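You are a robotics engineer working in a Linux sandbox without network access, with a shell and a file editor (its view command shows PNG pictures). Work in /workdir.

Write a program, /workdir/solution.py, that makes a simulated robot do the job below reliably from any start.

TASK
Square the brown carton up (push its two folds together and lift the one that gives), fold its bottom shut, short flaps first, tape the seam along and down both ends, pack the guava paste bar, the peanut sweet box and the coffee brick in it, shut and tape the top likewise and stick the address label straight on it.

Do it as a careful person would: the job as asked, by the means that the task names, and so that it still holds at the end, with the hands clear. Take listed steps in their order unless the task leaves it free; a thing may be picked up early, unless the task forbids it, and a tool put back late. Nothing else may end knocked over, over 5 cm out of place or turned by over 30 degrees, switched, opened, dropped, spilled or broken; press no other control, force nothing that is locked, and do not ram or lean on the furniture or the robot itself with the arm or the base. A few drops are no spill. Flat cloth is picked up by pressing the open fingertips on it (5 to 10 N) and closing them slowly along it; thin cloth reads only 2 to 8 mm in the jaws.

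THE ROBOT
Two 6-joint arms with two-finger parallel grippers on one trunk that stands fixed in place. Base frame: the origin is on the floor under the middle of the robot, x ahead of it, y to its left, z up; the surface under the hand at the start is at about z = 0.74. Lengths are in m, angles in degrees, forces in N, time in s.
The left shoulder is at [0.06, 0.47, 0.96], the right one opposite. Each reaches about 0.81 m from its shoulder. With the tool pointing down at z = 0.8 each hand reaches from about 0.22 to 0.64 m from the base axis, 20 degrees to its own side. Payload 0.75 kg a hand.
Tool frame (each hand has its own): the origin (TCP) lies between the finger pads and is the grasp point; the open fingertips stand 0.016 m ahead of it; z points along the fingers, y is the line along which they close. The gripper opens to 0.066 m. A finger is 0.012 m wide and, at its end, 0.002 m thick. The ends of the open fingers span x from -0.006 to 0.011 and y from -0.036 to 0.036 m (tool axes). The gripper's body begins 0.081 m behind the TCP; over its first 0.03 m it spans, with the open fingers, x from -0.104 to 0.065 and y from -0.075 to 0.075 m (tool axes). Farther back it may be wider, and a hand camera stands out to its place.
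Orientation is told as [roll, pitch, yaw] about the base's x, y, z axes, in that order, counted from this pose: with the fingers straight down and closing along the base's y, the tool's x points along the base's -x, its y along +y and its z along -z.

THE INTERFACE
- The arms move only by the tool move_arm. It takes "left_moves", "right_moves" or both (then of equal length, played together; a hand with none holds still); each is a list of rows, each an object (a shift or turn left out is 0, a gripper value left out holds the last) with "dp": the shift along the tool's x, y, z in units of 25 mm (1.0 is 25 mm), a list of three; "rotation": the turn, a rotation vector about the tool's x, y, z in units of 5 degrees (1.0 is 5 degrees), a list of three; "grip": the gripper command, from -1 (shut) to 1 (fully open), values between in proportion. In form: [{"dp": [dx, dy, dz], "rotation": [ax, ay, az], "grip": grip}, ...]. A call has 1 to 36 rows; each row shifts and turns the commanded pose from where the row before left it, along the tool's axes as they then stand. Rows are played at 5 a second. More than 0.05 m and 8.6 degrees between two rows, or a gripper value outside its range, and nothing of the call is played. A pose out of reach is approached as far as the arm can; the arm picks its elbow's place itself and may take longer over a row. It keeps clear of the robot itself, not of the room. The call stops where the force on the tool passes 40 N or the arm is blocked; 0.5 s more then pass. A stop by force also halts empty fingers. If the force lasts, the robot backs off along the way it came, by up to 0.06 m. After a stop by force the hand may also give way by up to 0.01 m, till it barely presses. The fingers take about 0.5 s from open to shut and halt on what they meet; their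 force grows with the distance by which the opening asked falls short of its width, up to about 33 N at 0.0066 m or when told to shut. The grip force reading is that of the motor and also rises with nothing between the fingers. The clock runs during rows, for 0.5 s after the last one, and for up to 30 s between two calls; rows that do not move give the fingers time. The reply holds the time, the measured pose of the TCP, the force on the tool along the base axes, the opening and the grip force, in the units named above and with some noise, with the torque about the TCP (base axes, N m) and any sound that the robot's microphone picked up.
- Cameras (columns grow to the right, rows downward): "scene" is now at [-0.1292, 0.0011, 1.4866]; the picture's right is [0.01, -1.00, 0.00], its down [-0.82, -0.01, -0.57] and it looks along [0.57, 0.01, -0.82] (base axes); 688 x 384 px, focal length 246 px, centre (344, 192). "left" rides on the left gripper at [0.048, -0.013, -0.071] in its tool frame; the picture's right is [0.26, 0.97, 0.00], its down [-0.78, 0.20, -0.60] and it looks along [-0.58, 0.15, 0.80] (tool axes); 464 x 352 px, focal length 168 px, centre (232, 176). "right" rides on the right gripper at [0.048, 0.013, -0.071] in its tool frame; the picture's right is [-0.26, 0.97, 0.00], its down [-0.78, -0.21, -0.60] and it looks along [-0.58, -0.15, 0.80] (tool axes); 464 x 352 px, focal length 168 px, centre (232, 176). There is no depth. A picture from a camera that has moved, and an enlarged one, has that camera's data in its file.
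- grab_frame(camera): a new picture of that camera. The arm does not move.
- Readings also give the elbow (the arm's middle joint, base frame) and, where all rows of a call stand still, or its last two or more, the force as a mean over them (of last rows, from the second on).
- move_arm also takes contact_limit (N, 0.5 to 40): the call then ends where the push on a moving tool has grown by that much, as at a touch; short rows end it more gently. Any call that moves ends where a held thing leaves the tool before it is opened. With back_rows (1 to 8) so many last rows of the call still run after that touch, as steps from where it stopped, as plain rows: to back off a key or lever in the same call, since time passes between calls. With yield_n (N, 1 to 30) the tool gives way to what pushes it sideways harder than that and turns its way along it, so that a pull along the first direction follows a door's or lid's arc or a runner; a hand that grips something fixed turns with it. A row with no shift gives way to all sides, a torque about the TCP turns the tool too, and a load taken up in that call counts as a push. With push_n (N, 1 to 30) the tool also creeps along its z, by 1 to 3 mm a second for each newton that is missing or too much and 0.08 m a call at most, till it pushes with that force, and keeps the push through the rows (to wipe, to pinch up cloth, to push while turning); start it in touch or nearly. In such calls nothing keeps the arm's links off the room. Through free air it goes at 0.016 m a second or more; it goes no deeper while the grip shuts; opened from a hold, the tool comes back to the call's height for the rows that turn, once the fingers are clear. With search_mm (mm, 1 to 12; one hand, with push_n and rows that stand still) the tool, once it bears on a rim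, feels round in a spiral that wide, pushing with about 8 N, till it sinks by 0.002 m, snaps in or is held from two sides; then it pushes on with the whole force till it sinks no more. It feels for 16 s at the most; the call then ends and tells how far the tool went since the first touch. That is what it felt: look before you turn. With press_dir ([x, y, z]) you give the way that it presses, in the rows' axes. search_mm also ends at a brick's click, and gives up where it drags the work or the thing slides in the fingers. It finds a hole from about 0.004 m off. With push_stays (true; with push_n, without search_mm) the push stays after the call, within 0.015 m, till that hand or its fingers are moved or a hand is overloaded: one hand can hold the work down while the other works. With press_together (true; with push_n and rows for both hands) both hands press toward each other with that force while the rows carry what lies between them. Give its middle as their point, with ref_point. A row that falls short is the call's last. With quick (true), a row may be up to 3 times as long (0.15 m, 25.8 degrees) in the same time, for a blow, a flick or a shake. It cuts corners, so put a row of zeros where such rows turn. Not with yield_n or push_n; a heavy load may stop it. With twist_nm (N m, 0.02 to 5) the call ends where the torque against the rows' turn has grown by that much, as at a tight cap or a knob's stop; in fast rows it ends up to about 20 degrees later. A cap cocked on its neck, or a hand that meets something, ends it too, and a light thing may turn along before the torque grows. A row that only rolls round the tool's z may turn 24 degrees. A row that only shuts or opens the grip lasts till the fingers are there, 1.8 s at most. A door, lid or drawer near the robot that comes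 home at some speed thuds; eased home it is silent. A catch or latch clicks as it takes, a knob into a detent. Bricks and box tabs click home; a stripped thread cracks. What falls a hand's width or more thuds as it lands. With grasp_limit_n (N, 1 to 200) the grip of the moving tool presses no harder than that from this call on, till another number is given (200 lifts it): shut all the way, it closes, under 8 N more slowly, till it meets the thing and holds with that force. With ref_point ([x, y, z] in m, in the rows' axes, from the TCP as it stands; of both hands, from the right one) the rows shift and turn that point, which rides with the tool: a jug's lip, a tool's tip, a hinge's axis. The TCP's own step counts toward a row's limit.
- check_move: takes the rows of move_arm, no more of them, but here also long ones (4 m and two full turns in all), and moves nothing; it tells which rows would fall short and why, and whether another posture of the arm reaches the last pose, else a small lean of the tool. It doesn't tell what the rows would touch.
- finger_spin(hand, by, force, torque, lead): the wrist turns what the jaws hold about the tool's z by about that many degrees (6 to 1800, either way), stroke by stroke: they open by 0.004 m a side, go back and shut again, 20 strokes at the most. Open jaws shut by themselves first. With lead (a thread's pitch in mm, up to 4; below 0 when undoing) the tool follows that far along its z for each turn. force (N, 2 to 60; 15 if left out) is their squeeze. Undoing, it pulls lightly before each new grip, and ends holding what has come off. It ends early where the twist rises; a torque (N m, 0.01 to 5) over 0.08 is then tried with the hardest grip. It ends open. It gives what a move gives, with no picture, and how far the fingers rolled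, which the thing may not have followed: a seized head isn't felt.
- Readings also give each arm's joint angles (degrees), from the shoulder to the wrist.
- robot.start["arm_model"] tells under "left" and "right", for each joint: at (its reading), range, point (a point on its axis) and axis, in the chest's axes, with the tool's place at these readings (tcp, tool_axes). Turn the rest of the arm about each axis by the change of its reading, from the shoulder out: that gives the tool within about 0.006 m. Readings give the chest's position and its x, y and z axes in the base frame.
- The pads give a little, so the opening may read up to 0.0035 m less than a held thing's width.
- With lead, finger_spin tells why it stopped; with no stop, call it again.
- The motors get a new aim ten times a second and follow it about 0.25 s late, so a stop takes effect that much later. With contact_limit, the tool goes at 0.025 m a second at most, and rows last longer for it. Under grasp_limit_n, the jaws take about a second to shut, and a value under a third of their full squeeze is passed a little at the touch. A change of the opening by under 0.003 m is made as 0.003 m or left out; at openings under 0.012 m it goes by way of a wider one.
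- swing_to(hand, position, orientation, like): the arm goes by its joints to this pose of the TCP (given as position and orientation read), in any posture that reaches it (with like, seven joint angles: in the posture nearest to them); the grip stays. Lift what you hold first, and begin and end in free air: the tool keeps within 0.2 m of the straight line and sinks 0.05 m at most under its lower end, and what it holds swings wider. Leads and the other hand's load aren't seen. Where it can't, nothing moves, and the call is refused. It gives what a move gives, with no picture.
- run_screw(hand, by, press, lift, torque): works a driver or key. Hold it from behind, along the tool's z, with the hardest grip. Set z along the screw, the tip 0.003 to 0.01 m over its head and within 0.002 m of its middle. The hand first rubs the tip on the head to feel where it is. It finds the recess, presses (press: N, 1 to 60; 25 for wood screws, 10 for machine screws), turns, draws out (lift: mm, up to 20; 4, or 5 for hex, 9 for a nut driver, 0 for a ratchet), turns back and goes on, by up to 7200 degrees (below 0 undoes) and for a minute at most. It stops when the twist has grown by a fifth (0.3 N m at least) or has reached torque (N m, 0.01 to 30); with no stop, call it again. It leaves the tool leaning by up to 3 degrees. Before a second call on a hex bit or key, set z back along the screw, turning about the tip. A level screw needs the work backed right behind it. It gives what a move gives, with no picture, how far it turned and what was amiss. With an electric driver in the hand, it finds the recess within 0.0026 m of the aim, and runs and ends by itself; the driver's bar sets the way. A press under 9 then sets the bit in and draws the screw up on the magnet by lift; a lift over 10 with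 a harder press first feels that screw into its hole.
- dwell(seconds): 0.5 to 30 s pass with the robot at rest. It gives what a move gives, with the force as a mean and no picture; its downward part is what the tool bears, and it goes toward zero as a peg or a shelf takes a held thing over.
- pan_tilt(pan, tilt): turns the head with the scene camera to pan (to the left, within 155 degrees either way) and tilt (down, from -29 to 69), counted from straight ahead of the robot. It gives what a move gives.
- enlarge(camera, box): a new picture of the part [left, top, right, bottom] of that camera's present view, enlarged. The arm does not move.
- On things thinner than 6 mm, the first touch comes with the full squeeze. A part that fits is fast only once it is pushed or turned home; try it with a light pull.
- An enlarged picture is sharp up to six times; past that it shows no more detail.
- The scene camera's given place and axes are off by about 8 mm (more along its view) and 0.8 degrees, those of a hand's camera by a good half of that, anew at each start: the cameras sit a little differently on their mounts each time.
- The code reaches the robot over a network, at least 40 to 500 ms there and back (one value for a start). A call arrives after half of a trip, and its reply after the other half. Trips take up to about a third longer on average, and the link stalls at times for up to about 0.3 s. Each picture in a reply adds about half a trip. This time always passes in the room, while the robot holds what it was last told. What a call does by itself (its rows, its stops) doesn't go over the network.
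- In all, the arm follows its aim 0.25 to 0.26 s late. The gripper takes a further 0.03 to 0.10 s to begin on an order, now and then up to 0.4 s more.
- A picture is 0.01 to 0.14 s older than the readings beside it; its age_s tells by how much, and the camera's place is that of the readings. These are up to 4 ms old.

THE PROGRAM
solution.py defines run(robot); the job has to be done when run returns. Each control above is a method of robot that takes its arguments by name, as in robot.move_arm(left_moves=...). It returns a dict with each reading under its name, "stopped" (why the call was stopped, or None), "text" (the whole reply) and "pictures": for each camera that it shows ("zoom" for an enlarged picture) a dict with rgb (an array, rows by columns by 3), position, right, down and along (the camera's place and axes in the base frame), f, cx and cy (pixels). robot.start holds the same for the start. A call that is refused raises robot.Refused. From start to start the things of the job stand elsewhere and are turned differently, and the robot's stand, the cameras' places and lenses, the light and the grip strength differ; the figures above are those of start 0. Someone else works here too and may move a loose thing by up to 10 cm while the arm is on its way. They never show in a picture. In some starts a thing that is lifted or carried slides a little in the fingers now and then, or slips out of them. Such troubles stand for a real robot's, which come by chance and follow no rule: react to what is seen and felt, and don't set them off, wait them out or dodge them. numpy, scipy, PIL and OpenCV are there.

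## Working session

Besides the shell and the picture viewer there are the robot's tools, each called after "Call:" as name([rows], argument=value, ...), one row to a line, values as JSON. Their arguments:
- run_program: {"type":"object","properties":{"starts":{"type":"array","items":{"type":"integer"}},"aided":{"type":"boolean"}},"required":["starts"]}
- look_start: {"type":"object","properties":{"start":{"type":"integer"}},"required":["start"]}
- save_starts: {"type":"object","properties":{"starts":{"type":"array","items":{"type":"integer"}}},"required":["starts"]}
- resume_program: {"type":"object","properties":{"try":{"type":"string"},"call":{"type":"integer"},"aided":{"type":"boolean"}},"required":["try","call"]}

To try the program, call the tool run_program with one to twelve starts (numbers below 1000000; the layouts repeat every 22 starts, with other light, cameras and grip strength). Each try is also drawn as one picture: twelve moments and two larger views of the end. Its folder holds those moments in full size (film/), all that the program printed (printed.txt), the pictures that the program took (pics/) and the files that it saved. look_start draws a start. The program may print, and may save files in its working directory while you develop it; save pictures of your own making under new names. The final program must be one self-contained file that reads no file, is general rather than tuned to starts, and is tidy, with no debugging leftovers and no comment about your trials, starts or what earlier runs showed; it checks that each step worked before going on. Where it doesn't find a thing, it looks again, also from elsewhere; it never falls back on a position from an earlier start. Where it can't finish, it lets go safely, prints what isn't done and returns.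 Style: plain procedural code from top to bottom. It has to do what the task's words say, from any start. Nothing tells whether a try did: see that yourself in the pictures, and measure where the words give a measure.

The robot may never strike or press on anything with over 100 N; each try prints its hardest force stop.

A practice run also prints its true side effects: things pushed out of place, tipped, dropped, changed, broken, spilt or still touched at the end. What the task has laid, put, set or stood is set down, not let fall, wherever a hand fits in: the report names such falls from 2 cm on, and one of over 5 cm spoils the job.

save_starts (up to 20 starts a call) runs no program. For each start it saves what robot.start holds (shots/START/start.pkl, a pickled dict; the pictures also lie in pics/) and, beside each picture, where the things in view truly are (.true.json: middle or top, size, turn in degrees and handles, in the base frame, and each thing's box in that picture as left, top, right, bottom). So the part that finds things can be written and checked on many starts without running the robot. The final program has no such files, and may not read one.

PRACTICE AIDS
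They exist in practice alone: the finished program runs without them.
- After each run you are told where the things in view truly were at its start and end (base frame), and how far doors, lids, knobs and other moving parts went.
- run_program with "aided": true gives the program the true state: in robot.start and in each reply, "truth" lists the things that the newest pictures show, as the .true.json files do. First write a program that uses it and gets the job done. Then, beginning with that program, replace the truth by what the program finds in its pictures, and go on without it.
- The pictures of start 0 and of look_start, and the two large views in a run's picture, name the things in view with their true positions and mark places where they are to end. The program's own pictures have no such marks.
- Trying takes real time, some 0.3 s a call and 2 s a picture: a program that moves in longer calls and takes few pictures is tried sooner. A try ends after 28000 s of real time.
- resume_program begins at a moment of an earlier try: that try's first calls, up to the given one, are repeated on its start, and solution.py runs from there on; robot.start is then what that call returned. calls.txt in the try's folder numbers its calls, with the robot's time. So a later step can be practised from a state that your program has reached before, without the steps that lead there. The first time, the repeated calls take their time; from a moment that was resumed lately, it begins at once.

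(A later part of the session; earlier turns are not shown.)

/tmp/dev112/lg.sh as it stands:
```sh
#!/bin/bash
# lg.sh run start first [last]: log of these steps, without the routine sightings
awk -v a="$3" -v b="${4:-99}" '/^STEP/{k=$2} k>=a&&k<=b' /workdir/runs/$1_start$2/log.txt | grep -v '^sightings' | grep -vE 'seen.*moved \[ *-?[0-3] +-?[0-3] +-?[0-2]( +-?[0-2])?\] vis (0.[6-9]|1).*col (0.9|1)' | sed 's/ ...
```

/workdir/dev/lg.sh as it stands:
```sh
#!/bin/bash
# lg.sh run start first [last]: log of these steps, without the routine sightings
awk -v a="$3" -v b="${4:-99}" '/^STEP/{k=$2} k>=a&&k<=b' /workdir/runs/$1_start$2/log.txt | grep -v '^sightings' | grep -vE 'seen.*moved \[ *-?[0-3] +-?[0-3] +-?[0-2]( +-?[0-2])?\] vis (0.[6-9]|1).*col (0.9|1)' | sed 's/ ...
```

```bash
cd /workdir/dev; for s in 11 12 7 9; do W=190 ./lg.sh 113 $s 3 3 | grep -E 'fold|carried|started|seen' | sed 's/F[-0-9,]* //g' | head -16; done
```

```text
STEP 3 #123 198s folding the bottom long flaps [[0.4240372397111405, 0.005603437234959412, -0.08636371747016211], 0.187, 80, 0, 0]
started 228s fbf=27 lbf=86 rbf=84 in[434, 20, 921] -90.0 
 seen brown5 scene [437 23 1] moved [13 14 0] vis 0.99 col 0.99 spilt 0.10
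carried 251s |l 339 80 831 lag 2,0,-0 |r 471 -159 826 lag 3,-1,6 lbf=86 rbf=83 in[406, -40, 921] -29.0 
fold12 f4 272s |l 450 40 1012 lag 0,2,-4 |r 387 -101 1002 lag -0,-1,-0 bbf=7 fbf=31 lbf=86 rbf=84 in[403, -44, 921] -28.0 
fold22 f4 274s |l 450 34 1009 lag -6,-3,-4 |r 389 -95 998 lag 0,0,1 bbf=9 fbf=39 lbf=87 rbf=85 in[402, -46, 922] -28.0 
fold30 f5 275s |l 448 25 1009 lag -8,-3,-7 |r 393 -90 994 lag -0,0,0 bbf=13 fbf=47 lbf=88 rbf=86 in[400, -49, 922] -28.0 
fold38 f8 276s |l 442 17 1000 lag -6,-2,-4 |r 395 -87 989 lag -0,1,2 bbf=15 fbf=58 lbf=88 rbf=87 ftf=5 in[396, -56, 924] -28.0 
fold48 f10 278s |l 413 -7 984 lag 19,13,4 |r 397 -79 983 lag 0,-2,1 bbf=3 fbf=53 lbf=88 rbf=87 ftf=6 in[375, -96, 935] -28.0 
fold60 f7 280s |l 418 -6 971 lag 11,6,4 |r 399 -75 977 lag -0,-3,-3 bbf=3 fbf=57 lbf=89 rbf=87 ftf=9 lw=88 in[375, -97, 933] -28.0 
fold75 f4 281s |l 422 -7 955 lag 5,3,2 |r 400 -71 963 lag 0,-2,-6 bbf=3 fbf=70 rbf=88 ftf=11 lw=88 in[371, -103, 933] -28.0 
fold90 288s |l 424 -0 930 lag 2,-4,11 |r 398 -75 936 lag 3,1,5 bbf=3 rbf=98 ftf=10 lw=88 in[363, -119, 935] -28.0 
STEP 3 #172 242s folding the bottom long flaps [[0.4223697177231206, 0.00422207336042138, 0.8142611087516076], 0.187, 80, 0, 0]
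started 272s fbf=27 lbf=86 rbf=84 in[426, 22, 921] -89.0 
 seen brown5 scene [433 20 1] moved [12 15 -1] vis 0.99 col 0.99 spilt 0.09
carried 292s |l 340 80 832 lag 0,-0,-1 |r 475 -162 831 lag -1,2,1 lbf=86 rbf=83 in[401, -38, 921] -29.0 
fold12 f4 312s |l 452 37 1012 lag -2,1,-4 |r 383 -104 1003 lag 1,-1,-1 bbf=8 fbf=29 lbf=86 rbf=83 in[400, -41, 921] -29.0 
fold22 f4 314s |l 449 29 1011 lag -5,-2,-5 |r 387 -98 996 lag 1,-0,2 bbf=10 fbf=42 lbf=87 rbf=86 in[397, -45, 924] -29.0 
fold30 f6 315s |l 448 23 1006 lag -9,-4,-4 |r 389 -94 993 lag 1,1,1 bbf=13 fbf=48 lbf=88 rbf=86 ftf=3 in[396, -48, 924] -29.0 
fold38 f8 316s |l 439 12 999 lag -4,-1,-2 |r 391 -90 988 lag 1,1,2 bbf=14 fbf=62 lbf=89 rbf=88 ftf=6 lw=89 in[389, -60, 927] -29.0 
fold48 f9 318s |l 416 -7 984 lag 15,10,4 |r 394 -83 983 lag 1,-1,2 fbf=54 lbf=88 rbf=87 ftf=6 lw=89 in[370, -93, 936] -29.0 
fold60 f6 319s |l 419 -9 972 lag 8,5,3 |r 396 -80 976 lag 1,-1,-1 fbf=59 rbf=87 ftf=10 lw=88 in[369, -95, 933] -29.0 
fold75 f3 321s |l 421 -10 954 lag 4,2,3 |r 398 -76 961 lag 1,-1,-3 fbf=72 rbf=88 ftf=10 lw=88 in[366, -101, 934] -29.0 
fold90 328s |l 424 -3 926 lag 1,-5,15 |r 396 -79 936 lag 3,2,4 rbf=98 ftf=9 lw=88 in[358, -114, 935] -30.0 
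STEP 3 #123 208s folding the bottom long flaps [[0.4251185900634269, 0.0032099713693298716, 0.2474941616413929], 0.187, 80, 0, 0]
started 239s fbf=23 lbf=89 rbf=81 in[461, 113, 949] -94.0 
 seen brown5 scene [ 490 203 -119] moved [ 65 199 -120] vis 0.99 col 0.98 spilt 0.52
 seen brown5 scene [ 489 207 -115] moved [-1 4 5] vis 0.60 col 0.51 spilt 0.37
TROUBLE #148 253s something was moved while the hand was on its way | fold_long:1024 carry:903 stays:694
 seen brown5 scene [ 381 -109 -66] moved [-108 -312 54] vis 0.95 col 0.99 spilt 0.15
carried 281s |l 338 123 835 lag -1,-1,-2 |r 475 -126 829 lag -2,2,2 lbf=83 rbf=85 in[427, -2, 921] -98.0 
 seen brown5 scene [424 -3 -8] moved [19 -3 -8] vis 0.99 col 0.98 spilt 0.09
carried 305s |l 337 121 834 lag 0,1,-1 |r 475 -124 832 lag -1,-0,-1 lbf=83 rbf=85 in[423, -1, 921] -95.0 
 seen brown5 scene [420 -2 -4] moved [15 -2 -4] vis 0.99 col 0.98 spilt 0.11
carried 332s |l 341 80 832 lag -1,0,-2 |r 476 -160 832 lag -2,1,1 lbf=83 rbf=85 in[417, -38, 921] -28.0 
 seen brown5 scene [415 -41 62] moved [ 5 -1 -1] vis 0.95 col 0.98 spilt 0.06
fold12 f4 354s |l 454 36 1009 lag -1,2,-1 |r 388 -105 1003 lag -0,2,-1 bbf=7 fbf=27 lbf=84 rbf=85 in[415, -41, 921] -27.0 
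fold22 f4 355s |l 452 29 1009 lag -4,-1,-3 |r 391 -99 997 lag 0,2,1 bbf=10 fbf=37 lbf=86 rbf=87 in[413, -44, 922] -27.0 
fold30 f5 357s |l 452 24 1006 lag -9,-5,-4 |r 394 -93 993 lag -0,1,2 bbf=14 fbf=43 lbf=86 rbf=87 in[413, -44, 921] -27.0 
fold38 f8 358s |l 443 12 999 lag -4,-1,-3 |r 397 -90 989 lag 0,2,1 bbf=25 fbf=49 lbf=87 rbf=88 ftf=3 in[412, -45, 921] -27.0 
STEP 3 #123 177s folding the bottom long flaps [[0.4218566580943154, 0.002951771082493986, 0.5323603074022468], 0.187, 80, 0, 0]
started 205s fbf=27 lbf=86 rbf=84 in[435, 11, 921] -89.0 
 seen brown5 scene [434 10 1] moved [12 7 0] vis 0.99 col 0.99 spilt 0.10
carried 224s |l 341 79 833 lag -1,0,-2 |r 475 -162 832 lag -1,2,1 lbf=86 rbf=83 in[411, -41, 921] -29.0 
 seen brown5 scene [413 -44 62] moved [ 3 -4 -1] vis 0.92 col 0.98 spilt 0.03
fold12 f4 243s |l 454 36 1013 lag -3,1,-4 |r 386 -106 1003 lag 0,0,-1 bbf=9 fbf=29 lbf=86 rbf=84 in[410, -43, 921] -29.0 
fold22 f5 244s |l 451 28 1010 lag -6,-2,-4 |r 390 -100 996 lag 0,1,2 bbf=10 fbf=42 lbf=87 rbf=86 in[408, -48, 924] -29.0 
fold30 f6 246s |l 450 21 1006 lag -9,-4,-4 |r 393 -96 992 lag -0,1,3 bbf=14 fbf=49 lbf=88 rbf=87 ftf=3 in[406, -50, 924] -29.0 
fold38 f8 247s |l 442 11 999 lag -5,-2,-2 |r 395 -92 988 lag -0,1,2 bbf=26 fbf=53 lbf=88 rbf=87 ftf=7 in[406, -51, 922] -29.0 
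fold48 f9 248s |l 435 3 991 lag -3,-1,-3 |r 397 -87 982 lag 0,1,2 bbf=38 fbf=59 lbf=88 rbf=88 ftf=7 in[406, -50, 921] -29.0 
fold60 f11 250s |l 428 -7 977 lag 1,2,-2 |r 400 -83 974 lag -1,0,1 bbf=56 fbf=66 lbf=88 rbf=89 ftf=7 in[406, -50, 921] -29.0 
fold75 f11 251s |l 423 -12 957 lag 4,3,1 |r 401 -79 956 lag -0,1,2 bbf=78 fbf=82 ftf=6 in[407, -48, 921] -29.0 
fold90 258s |l 427 -11 945 lag 1,2,-4 |r 401 -78 945 lag 0,-1,-4 ftf=6 in[408, -47, 921] -29.0 
```

```bash
cd /workdir/dev; W=190 ./lg.sh 113 6 3 3 | grep -E 'carried|started|seen|TROU' | sed 's/F[-0-9,]* //g' | head -14; grep -A3 -B3 'out of reach' ../runs/113_start6/log.txt | cut -c1-200 | tail -9;  grep -A1 -B3 "out of reach, approached as far as the arm can'," ../runs/113_start10/log.txt | cut -c1-250 | head -6;  W=190 ./lg.sh 113 12 1 1 | grep -B8 TROUBLE | cut -c1-170
```

```text
 seen brown5 scene [426 -4 -2] moved [ 0 -4 -2] vis 0.99 col 0.98 spilt 0.05
started 203s fbf=27 lbf=86 rbf=84 in[434, -4, 921] -92.0 
 seen brown5 scene [442 -11 -4] moved [16 -7 -2] vis 0.99 col 0.99 spilt 0.09
carried 218s |l 337 124 833 lag -0,-2,-0 |r 476 -125 832 lag -2,1,-1 lbf=85 rbf=84 in[412, 4, 921] -95.0 
 seen brown5 scene [419 -3 -7] moved [14 -3 -7] vis 0.99 col 0.99 spilt 0.05
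carried 238s |l 336 124 833 lag 1,-2,-0 |r 476 -125 831 lag -2,1,0 lbf=85 rbf=84 in[411, 3, 921] -95.0 
 seen brown5 scene [418 -3 -7] moved [13 -3 -7] vis 0.99 col 0.99 spilt 0.05
carried 257s |l 336 123 833 lag 1,-0,-1 |r 475 -126 831 lag -1,2,-1 lbf=85 rbf=84 in[411, 2, 921] -95.0 
 seen brown5 scene [418 -5 -7] moved [13 -5 -7] vis 0.99 col 0.98 spilt 0.05
carried 276s |l 336 124 833 lag 1,-2,-0 |r 475 -125 832 lag -1,1,-1 lbf=85 rbf=84 in[411, 2, 921] -95.0 
 seen brown5 scene [418 -4 -7] moved [13 -4 -7] vis 0.99 col 0.98 spilt 0.05
carried 296s |l 335 124 834 lag 2,-1,-1 |r 475 -126 830 lag -1,2,1 lbf=85 rbf=84 in[411, 2, 921] -95.0 
TROUBLE #214 305s the carton does not go where it should | fold_long:1024 carry:911
 seen brown5 scene [418 -4 -7] moved [13 -4 -7] vis 0.99 col 0.99 spilt 0.05
   roll 128,-50,38 at 129,8,-42 F 12,9,-6 w22.7 HEARD snap
   roll 128,-50,32 at 129,9,-42 F 11,10,-3 w23.1 
   roll 130,35,55 at 129,5,34 F 1,1,-10 w23.4 
[('right hand out of reach, approached as far as the arm can', "row 3 (row 3: the arm can't take that pose from this posture; short by 0.011 m and 6.0 degrees)")]
  stop: right hand out of reach, approached as far as the arm can
TROUBLE #428 619s a move was cut short (right hand out of reach, approached as far as the arm can) | tape:1226 lay_gun:1120
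at 619s |l 458 6 950 lag 1,1,-0 F0,0,21 w45.8 |r 352 -188 1072 lag 0,0,0 F-7,-6,-4 w23.4  
ABORT step 4 SystemExit('trouble') 
   roll 128,-50,32 at 126,12,-44 F 10,7,-5 w23.3 
   roll 130,35,55 at 125,8,36 F 1,2,-10 w23.7 
laid 432s |r 336 -289 761 lag -6,-1,15 F-2,-2,3 w21.8  
[('right hand out of reach, approached as far as the arm can', "row 2 (row 2: the arm would meet the robot's body; short by 0.008 m and 0.0 degrees)")]
  stop: right hand out of reach, approached as far as the arm can
TROUBLE #245 434s a move was cut short (right hand out of reach, approached as far as the arm can) | tape:1226 lay_gun:1126
 room [ 0.451 0.127 -9.509] [0.018 0.005] [ 0.451 0.127 -9.509] [0.018 0.005]
table 94s |l 474 264 758 lag 0,1,3 F6,-2,3 |r 427 -174 767 lag 1,2,4 F0,-0,4 
squeezed 98s |l 477 259 759 lag -4,-2,1 F5,21,5 |r 431 -160 768 lag -1,-3,3 F-6,-21,12 in[402, 140, 829] -100.0 
 7 420 1 4.4
 14 420 2 11.3
 24 420 8 21.1
 36 420 25 35.8
 stop: row 3 (right hand): passed its limit at 40 N 
TROUBLE #80 105s a move was cut short (stopped in row 3 (right hand): the force on the tool passed its limit at 40 N (the readings are from after the stop)) | erect:1403 
```

```bash
cd /workdir/dev; ls; wc -l *.py; cat mk.sh res.sh lg.sh; cat core.py
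```

```text
all.py
cal.py
cal_start4.pkl
cal_start5.pkl
cam.py
core.py
dbg.py
dry.py
e41.py
e42.py
e43.py
e44.py
e45.py
e46.py
e_res.py
e_t.py
flap.py
job.py
k16.py
k18.py
k19.py
k20.py
k21.py
k22.py
k23.py
k24.py
k25.py
k26.py
k27.py
k30.py
k31.py
k32.py
k33.py
k34.py
k35.py
k36.py
k37.py
k38.py
k40.py
k41.py
k42.py
k43.py
label.py
last.sh
lay.py
layouts.json
lg.sh
look.py
mk.sh
mont.py
off.py
old
pack.py
rect.py
res.sh
see.py
sq.py
tape.py
things.py
turn.py
x1.py
     4 all.py
    84 cal.py
    56 cam.py
   377 core.py
   123 dbg.py
    99 dry.py
    11 e41.py
     7 e42.py
    16 e43.py
    22 e44.py
    11 e45.py
    23 e46.py
    10 e_res.py
     9 e_t.py
    94 flap.py
    15 job.py
    18 k16.py
    26 k18.py
    14 k19.py
    19 k20.py
    20 k21.py
    39 k22.py
    31 k23.py
    20 k24.py
     6 k25.py
     9 k26.py
    14 k27.py
    17 k30.py
    20 k31.py
    17 k32.py
    14 k33.py
    12 k34.py
    16 k35.py
    11 k36.py
    10 k37.py
    21 k38.py
    11 k40.py
     7 k41.py
     7 k42.py
    11 k43.py
    79 label.py
    11 lay.py
    13 look.py
    13 mont.py
    23 off.py
    90 pack.py
    22 rect.py
    82 see.py
   139 sq.py
   191 tape.py
    96 things.py
   109 turn.py
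    59 x1.py
  2278 total
#!/bin/bash
# mk.sh eN.py : all parts + dev hooks + experiment -> ../solution.py
cd /workdir/dev; cat core.py cam.py see.py cal.py things.py sq.py turn.py flap.py tape.py pack.py label.py job.py dbg.py "$@" > ../solution.py; python3 -m py_compile ../solution.py
#!/bin/bash
# res.sh 'python body' run:start:step ... : build a solution that resumes at the beginning of those steps
cd /workdir/dev; body="$1"; shift
python3 - "$body" "$@" > e_res.py <<'P'
import sys,re
print('RES=[')
for a in sys.argv[2:]:
    run,start,step=a.split(':'); log=open(f'../runs/{run}_start{start}/log.txt').read()
    cal=re.findall(r'CAL (.*)',log)[-1]; m=re.findall(r'STEP %s #(\d+) (\d+)s[^\[\n]*(\[.*\])?'%step,log)[0]
    print('(%s,%s,%r,%s),'%(m[1],step,cal,m[2])); print(f'{run}_start{start} call {m[0]} ({m[1]} s)',file=sys.stderr)
print(''']
def main(robot):
    t,step,cal,c=min(RES,key=lambda r:abs(r[0]-S['r']['clock'])); recall(cal); print('sightings CAL',cal); S['calls']=int(CALL) if 'CALL' in globals() else 0
    S.update(zip(('carton','rim','short','near','far','gun place'),[np.array(v) if isinstance(v,list) else v for v in c]))''')
print('    '+sys.argv[1].replace('\n','\n    '))
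P
./mk.sh $EXTRA e_res.py
#!/bin/bash
# lg.sh run start first [last]: log of these steps, without the routine sightings
awk -v a="$3" -v b="${4:-99}" '/^STEP/{k=$2} k>=a&&k<=b' /workdir/runs/$1_start$2/log.txt | grep -v '^sightings' | grep -vE 'seen.*moved \[ *-?[0-3] +-?[0-3] +-?[0-2]( +-?[0-2])?\] vis (0.[6-9]|1).*col (0.9|1)' | sed 's/  */ /g' | cut -c1-${W:-170}
import re
from contextlib import suppress
import numpy as np
import cv2
from scipy.optimize import least_squares, minimize
from scipy.spatial.transform import Rotation as Rot

X, Y, Z = np.eye(3)
DOWN = np.diag([-1.0, 1.0, -1.0])
HANDS = ('left', 'right')
SIDE = {'left': 1, 'right': -1}
SHOULDER = {'left': np.array([0.06, 0.47, 0.96]), 'right': np.array([0.06, -0.47, 0.96])}
TABLE = 0.74
TIP = 0.0155
STIFFNESS = np.array([78.0, 750.0, 700.0, 33.0, 110.0, 8.0])
SENSE = {'left': np.array([-1, 1, 1, -1, 1, -1]), 'right': np.ones(6)}
PARK = (-10, -15, 100, 0, 80, 0)
S = {}


class Trouble(Exception):
    """A step could not be done."""


# ---------------------------------------------------------------- geometry

def V(*a):
    return np.array(a, float)


def unit(v):
    return np.asarray(v, float) / np.linalg.norm(v)


def rot(axis, deg):
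    return cv2.Rodrigues(unit(axis) * np.radians(deg))[0]


def turned(v):
    return cv2.Rodrigues(np.radians(v))[0]


def rotvec(R):
    return Rot.from_matrix(R).as_rotvec(degrees=True)


def wrap(a, period=360.0):
    return (a + period / 2) % period - period / 2


def heading(v):
    return np.degrees(np.arctan2(v[1], v[0]))


def along(deg):
    return V(np.cos(np.radians(deg)), np.sin(np.radians(deg)), 0)


def frame(z, y):
    """Tool axes with the fingers along z, closing as nearly as may be along y."""
    z = unit(z)
    y = unit(y - z * (z @ y))
    return np.stack([np.cross(y, z), y, z], 1)


def aim(azimuth, tilt, roll=0.0):
    """Tool axes with the fingers tilted from straight down toward the azimuth."""
    return rot(Z, azimuth) @ rot(Y, -tilt) @ DOWN @ rot(Z, roll)


def tip(p, R):
    """The pose that puts the middle of the fingertips at p."""
    return p - TIP * R[:, 2], R


def poke(p, azimuth, tilt):
    return tip(p, aim(azimuth, tilt))


def between(a, b, t):
    return a[0] + (b[0] - a[0]) * t, a[1] @ turned(rotvec(a[1].T @ b[1]) * t)


def forward(h, q):
    """Pose of the TCP at the joint angles q."""
    R, p = rot(Z, q[0]) @ rot(Y, q[1]), SHOULDER[h]
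    p = p + R @ V(0.06, 0, 0.3)
    R = R @ rot(Y, q[2])
    p = p + 0.3 * R[:, 2]
    R = R @ rot(Z, q[3]) @ rot(Y, q[4]) @ rot(Z, q[5])
    return p + 0.2 * R[:, 2], R


def joints(h, pose, near=np.zeros(6)):
    """Joint angles for a pose, with the wrist in the posture nearest to `near`."""
    p, R = pose
    w = p - 0.2 * R[:, 2] - SHOULDER[h]
    d = np.clip(np.linalg.norm(w), 0.05, 0.6055)
    lift = np.degrees(np.arctan2(np.hypot(w[0], w[1]), w[2]))
    upper = lift - np.degrees(np.arccos((0.0036 + d * d) / (0.61188 * d)))
    lower = lift + np.degrees(np.arccos((d * d - 0.0036) / (0.6 * d)))
    M = (rot(Z, heading(w)) @ rot(Y, lower)).T @ R
    bend, a = np.degrees(np.arccos(np.clip(M[2, 2], -1, 1))), heading(M[:, 2])
    if abs(wrap(a - near[3])) > 90:
        a, bend = a + 180, -bend
    a = near[3] + wrap(a - near[3])
    roll = heading(((rot(Z, a) @ rot(Y, bend)).T @ M)[:, 0])
    return V(heading(w), upper - 11.31, lower - upper + 11.31, a, bend, near[5] + wrap(roll - near[5]))


def margin(h, pose, near=np.zeros(6)):
    """Degrees that the tightest joint has to spare at a pose."""
    q = joints(h, pose, near)
    return min(103 + SIDE[h] * q[0], 68 - q[1], q[2] - 24, 165 - q[2], 172 - abs(q[3]), 123 - q[4], q[4] + 100, 172 - abs(q[5]))


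# ---------------------------------------------------------------- arms

def take(reply):
    if 'left_position' in reply:
        S['r'] = reply
    note(reply)
    return reply


def wait(seconds):
    take(S['robot'].dwell(seconds=seconds))


def told(h):
    """The hand's pose as the motors tell it."""
    r = S['r']
    return V(*r[h + '_position']), Rot.from_euler('xyz', r[h + '_orientation'], degrees=True).as_matrix() @ DOWN


def read_joints(h):
    return joints(h, told(h), np.delete(S['r'][h + '_joint angles'], 2) * SENSE[h]) + S['offset'][h]


def now(h):
    return forward(h, read_joints(h))


def force(h):
    return V(*S['r'][h + '_force'])


def width(h):
    return S['r'][h + '_gripper_width']


def torques(h, q, push, point=TIP * Z):
    """Joint torques with which a point that rides with the tool pushes with the given force."""
    R, p, axes, points = np.eye(3), SHOULDER[h], [], []
    for axis, angle, link in zip((Z, Y, Y, Z, Y, Z), q, (0 * Z, V(0.06, 0, 0.3), 0.3 * Z, 0 * Z, 0.2 * Z, point)):
        axes.append(R @ axis)
        points.append(p)
        R = R @ rot(axis, angle)
        p = p + R @ link
    return np.cross(axes, p - np.array(points)) @ push


def give(h, d):
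    """How far the fingertips yield along d for each newton."""
    return np.sum(torques(h, S['q'][h], d) ** 2 / STIFFNESS)


def lead(h, q):
    """What the command has to lie beyond the joint angles q, for sag, friction and the push asked."""
    upper, hand = 0.306 * np.sin(np.radians(q[1] + 11.3)), 0.7 * torques(h, q, -Z)
    hand[1] = 0.15 * forward(h, q)[1][:, 2] @ along(q[0])
    drag = V(0.15, 0.52 + 1.6 * max(upper, 0), 0.52, 0.22, 0.27, 0.25)
    sag = V(0, -0.45 - 3.3 * upper - 1.9 * hand[1], -0.4, -1.6 * hand[3], -0.15 * np.cos(np.radians(q[3])) - 1.6 * hand[4], 0)
    effort = torques(h, q, S['push'][h], S['point'][h]) + torques(h, q, *S['load'][h])
    return drag * S['slip'][h] + sag + S['bias'][h] + np.degrees(effort / STIFFNESS) - S['offset'][h]


def bear(h, weight=0.0, middle=0 * Z, point=TIP * Z):
    """Note what the hand carries, and with which point of that it will push; both in the tool's axes."""
    S['load'][h], S['point'][h] = (weight * Z, middle), point


def adopt(h):
    """Take the place where the hand is for the place where it should be."""
    S['goal'][h], S['q'][h] = now(h), read_joints(h)


def settle(h, push):
    """Start afresh from the readings, knowing only with what force the hand pushes."""
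    adopt(h)
    S['push'][h] = push
    S['cmd'][h] = forward(h, S['q'][h] + lead(h, S['q'][h]))[0], S['cmd'][h][1]


def begin(robot):
    S.update(robot=robot, goal={}, q={}, cmd={}, slip={}, bias={}, push={}, point={}, load={}, whole={}, drifted=set(HANDS))
    S.update(offset={h: np.zeros(6) for h in HANDS}, mount={c: np.zeros(6) for c in HANDS + ('scene',)})
    take(robot.start)
    for h in HANDS:
        S['slip'][h], S['bias'][h], S['push'][h] = np.zeros(6), np.zeros(6), np.zeros(3)
        bear(h)
        adopt(h)
        S['cmd'][h] = forward(h, S['q'][h] + lead(h, S['q'][h]))


def commands(paths, push):
    """For each row, the pose to send to each hand, so that it passes its path with the push asked."""
    count = len(next(iter(paths.values())))
    steps = {h: (f - S['push'][h]) / count for h, f in push.items()}
    sent = [{h: S['cmd'][h] for h in paths}]
    for k in range(count):
        row, last = {}, sent[-1]
        for h, path in paths.items():
            q = joints(h, path[k], S['q'][h])
            check_reach(h, path[k], q)
            S['push'][h] = S['push'][h] + steps.get(h, 0)
            S['slip'][h] = np.clip(S['slip'][h] + (q - S['q'][h]) / 0.2, -1, 1)
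            S['q'][h], S['goal'][h], row[h] = q, path[k], forward(h, q + lead(h, q))
        n = 1 + int(max(max(np.linalg.norm(row[h][0] - last[h][0]) / 0.048,
                            np.linalg.norm(rotvec(last[h][1].T @ row[h][1])) / 8.4) for h in paths))
        sent += [{h: between(last[h], row[h], (i + 1) / n) for h in paths} for i in range(n)]
    return sent


def play(paths, grips, push=None, **options):
    """Play poses at five a second, easing over to the push asked."""
    everything = commands(paths, push or {})
    for first in range(0, len(everything) - 1, 36):
        sent, rows = everything[first:first + 37], {}
        for h in paths:
            rows[h + '_moves'] = [{'dp': (a[h][1].T @ (b[h][0] - a[h][0]) / 0.025).tolist(),
                                   'rotation': (rotvec(a[h][1].T @ b[h][1]) / 5).tolist(),
                                   **({'grip': float(grips[h])} if h in grips else {})} for a, b in zip(sent, sent[1:])]
        reply = take(S['robot'].move_arm(**rows, **options))
        S['cmd'].update(sent[-1])
        why = reply['stopped'] or next((key for key in reply if 'out of reach' in key), None)
        if why or 'push_n' in options:
            S['drifted'] |= set(paths)
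        if why:
            said(why)
            row = re.search(r'row (\d+)', why)
            for h in paths:
                adopt(h)
                S['push'][h] = np.zeros(3)
                if not reply['stopped']:
                    S['cmd'][h] = forward(h, S['q'][h] + lead(h, S['q'][h]))
                elif row and "row's line" in why:
                    k = min(int(row.group(1)), len(sent) - 1)
                    (a, _), (b, R) = sent[k - 1][h], sent[k][h]
                    S['cmd'][h] = a + (b - a) * ((told(h)[0] - a) @ (b - a)) / ((b - a) @ (b - a) + 1e-9), R
                else:
                    S['cmd'][h] = told(h)
            raise Trouble('a move was cut short (%s)' % why.split(';')[0])


def move(left=None, right=None, speed=0.18, turn=35, grips=None, hold=0, **options):
    """Move one or both hands in straight lines through a pose or a list of poses."""
    ways = {h: w if isinstance(w, list) else [w] for h, w in zip(HANDS, (left, right)) if w is not None}
    paths, last = {h: [] for h in ways}, dict(S['goal'])
    for k in range(max(len(w) for w in ways.values())):
        goal = {h: w[min(k, len(w) - 1)] for h, w in ways.items()}
        n = max(max(np.linalg.norm(goal[h][0] - last[h][0]) / speed,
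                    np.linalg.norm(rotvec(last[h][1].T @ goal[h][1])) / turn) for h in ways)
        n = max(1, int(np.ceil(5 * n - 1e-6)))
        for h in ways:
            paths[h] += [between(last[h], goal[h], (i + 1) / n) for i in range(n)]
        last.update(goal)
    play({h: paths[h] + [last[h]] * hold for h in ways}, grips or {}, **options)


def glide(goal, **options):
    """Move the arms evenly to these joint angles."""
    rows = 1 + int(max(np.abs((q - S['q'][h]) / (6, 6, 7, 9, 9, 12)).max() for h, q in goal.items()))
    play({h: [forward(h, S['q'][h] + (q - S['q'][h]) * (k + 1) / rows) for k in range(rows)] for h, q in goal.items()}, {}, **options)


def swing(h, pose, near=np.zeros(6), detour=True):
    """Go to a pose by the joints, into the wrist posture nearest to `near`."""
    q = joints(h, pose, near)
    S['slip'][h], S['bias'][h], S['push'][h] = np.clip((q - S['q'][h]) / 0.2, -1, 1), np.zeros(6), np.zeros(3)
    p, R = forward(h, q + lead(h, q))
    try:
        reply = take(S['robot'].swing_to(hand=h, position=p.tolist(), like=np.insert(q * SENSE[h], 2, 0).tolist(),
                                         orientation=Rot.from_matrix(R @ DOWN).as_euler('xyz', degrees=True).tolist()))
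    except S['robot'].Refused as refusal:
        if not detour:
            raise Trouble('the %s arm finds no way' % h)
        said('swing refused %s %s %s' % (refusal, S['q'][h].round(), q.round()))
        half = (q + S['q'][h]) / 2 + V(0, -8, -5, 0, 0, 0)
        swing(h, forward(h, half), half, False)
        return swing(h, pose, q, False)
    S['goal'][h], S['q'][h], S['cmd'][h] = pose, q, (p, R)
    S['drifted'].discard(h)
    if reply['stopped']:
        raise Trouble('the %s arm met something' % h)


def park(*hands):
    """Take the hands up and aside, out of the scene camera's way."""
    for h in hands:
        swing(h, forward(h, PARK * SENSE[h]))


def back(pose, d):
    return pose[0] - d * pose[1][:, 2], pose[1]


def withdraw():
    """Draw the hands back and up from wherever they are, as far as the arms allow, and park them."""
    for h in HANDS:
        if np.abs(S['q'][h] - PARK * SENSE[h]).max() > 3:
            for way in (-0.06 * S['goal'][h][1][:, 2], 0.08 * Z + 0.04 * unit(SHOULDER[h] - S['goal'][h][0])):
                if S['goal'][h][0][2] < 1.04:
                    with suppress(Trouble):
                        shift(h, way, push=0 * Z)
            park(h)


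def attempt(step, *args):
    """Do a step, beginning it again if it goes wrong."""
    for _ in range(3):
        try:
            return step(*args)
        except Trouble as trouble:
            failed(step, trouble)
            withdraw()
    return step(*args)


def go(h, way, grip=None, push=None, **options):
    move(**{h: way}, grips=None if grip is None else {h: grip}, push=None if push is None else {h: push}, **options)


def shift(h, d, **options):
    go(h, (S['goal'][h][0] + d, S['goal'][h][1]), **options)


def grip(h, value, **options):
    play({h: [S['goal'][h]]}, {h: value}, **options)


def press(h, newtons):
    """Lean on what is under the fingertips, and go on leaning."""
    go(h, S['goal'][h], push_n=newtons, press_dir=list(S['goal'][h][1].T @ -Z), push_stays=True, hold=8)
    settle(h, -newtons * Z)


def learn(*hands):
    """In free air: learn by how much the joints miss their aim, and allow for it from now on."""
    for h in hands:
        p, R = now(h)
        if h in S['drifted']:
            S['drifted'].discard(h)
            S['cmd'][h], p = (S['cmd'][h][0] - lag(h), S['cmd'][h][1]), S['goal'][h][0]
        miss = S['q'][h] - joints(h, (p, R), S['q'][h])
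        if abs(S['q'][h][4]) < 15:
            miss[5], miss[3] = miss[5] + miss[3], 0
        S['bias'][h] = np.clip(S['bias'][h] + miss, -5, 5)


def arrive(*hands, within=0.003):
    """In free air: make good what the hands still miss of their aim."""
    for _ in range(3):
        if max(np.linalg.norm(lag(h)) for h in hands) < within:
            return
        learn(*hands)
        move(**{h: S['goal'][h] for h in hands}, hold=1)


def require(condition, complaint):
    if not condition:
        raise Trouble(complaint)


def lag(h):
    """From where the hand is to where it should be."""
    return S['goal'][h][0] - now(h)[0]
```

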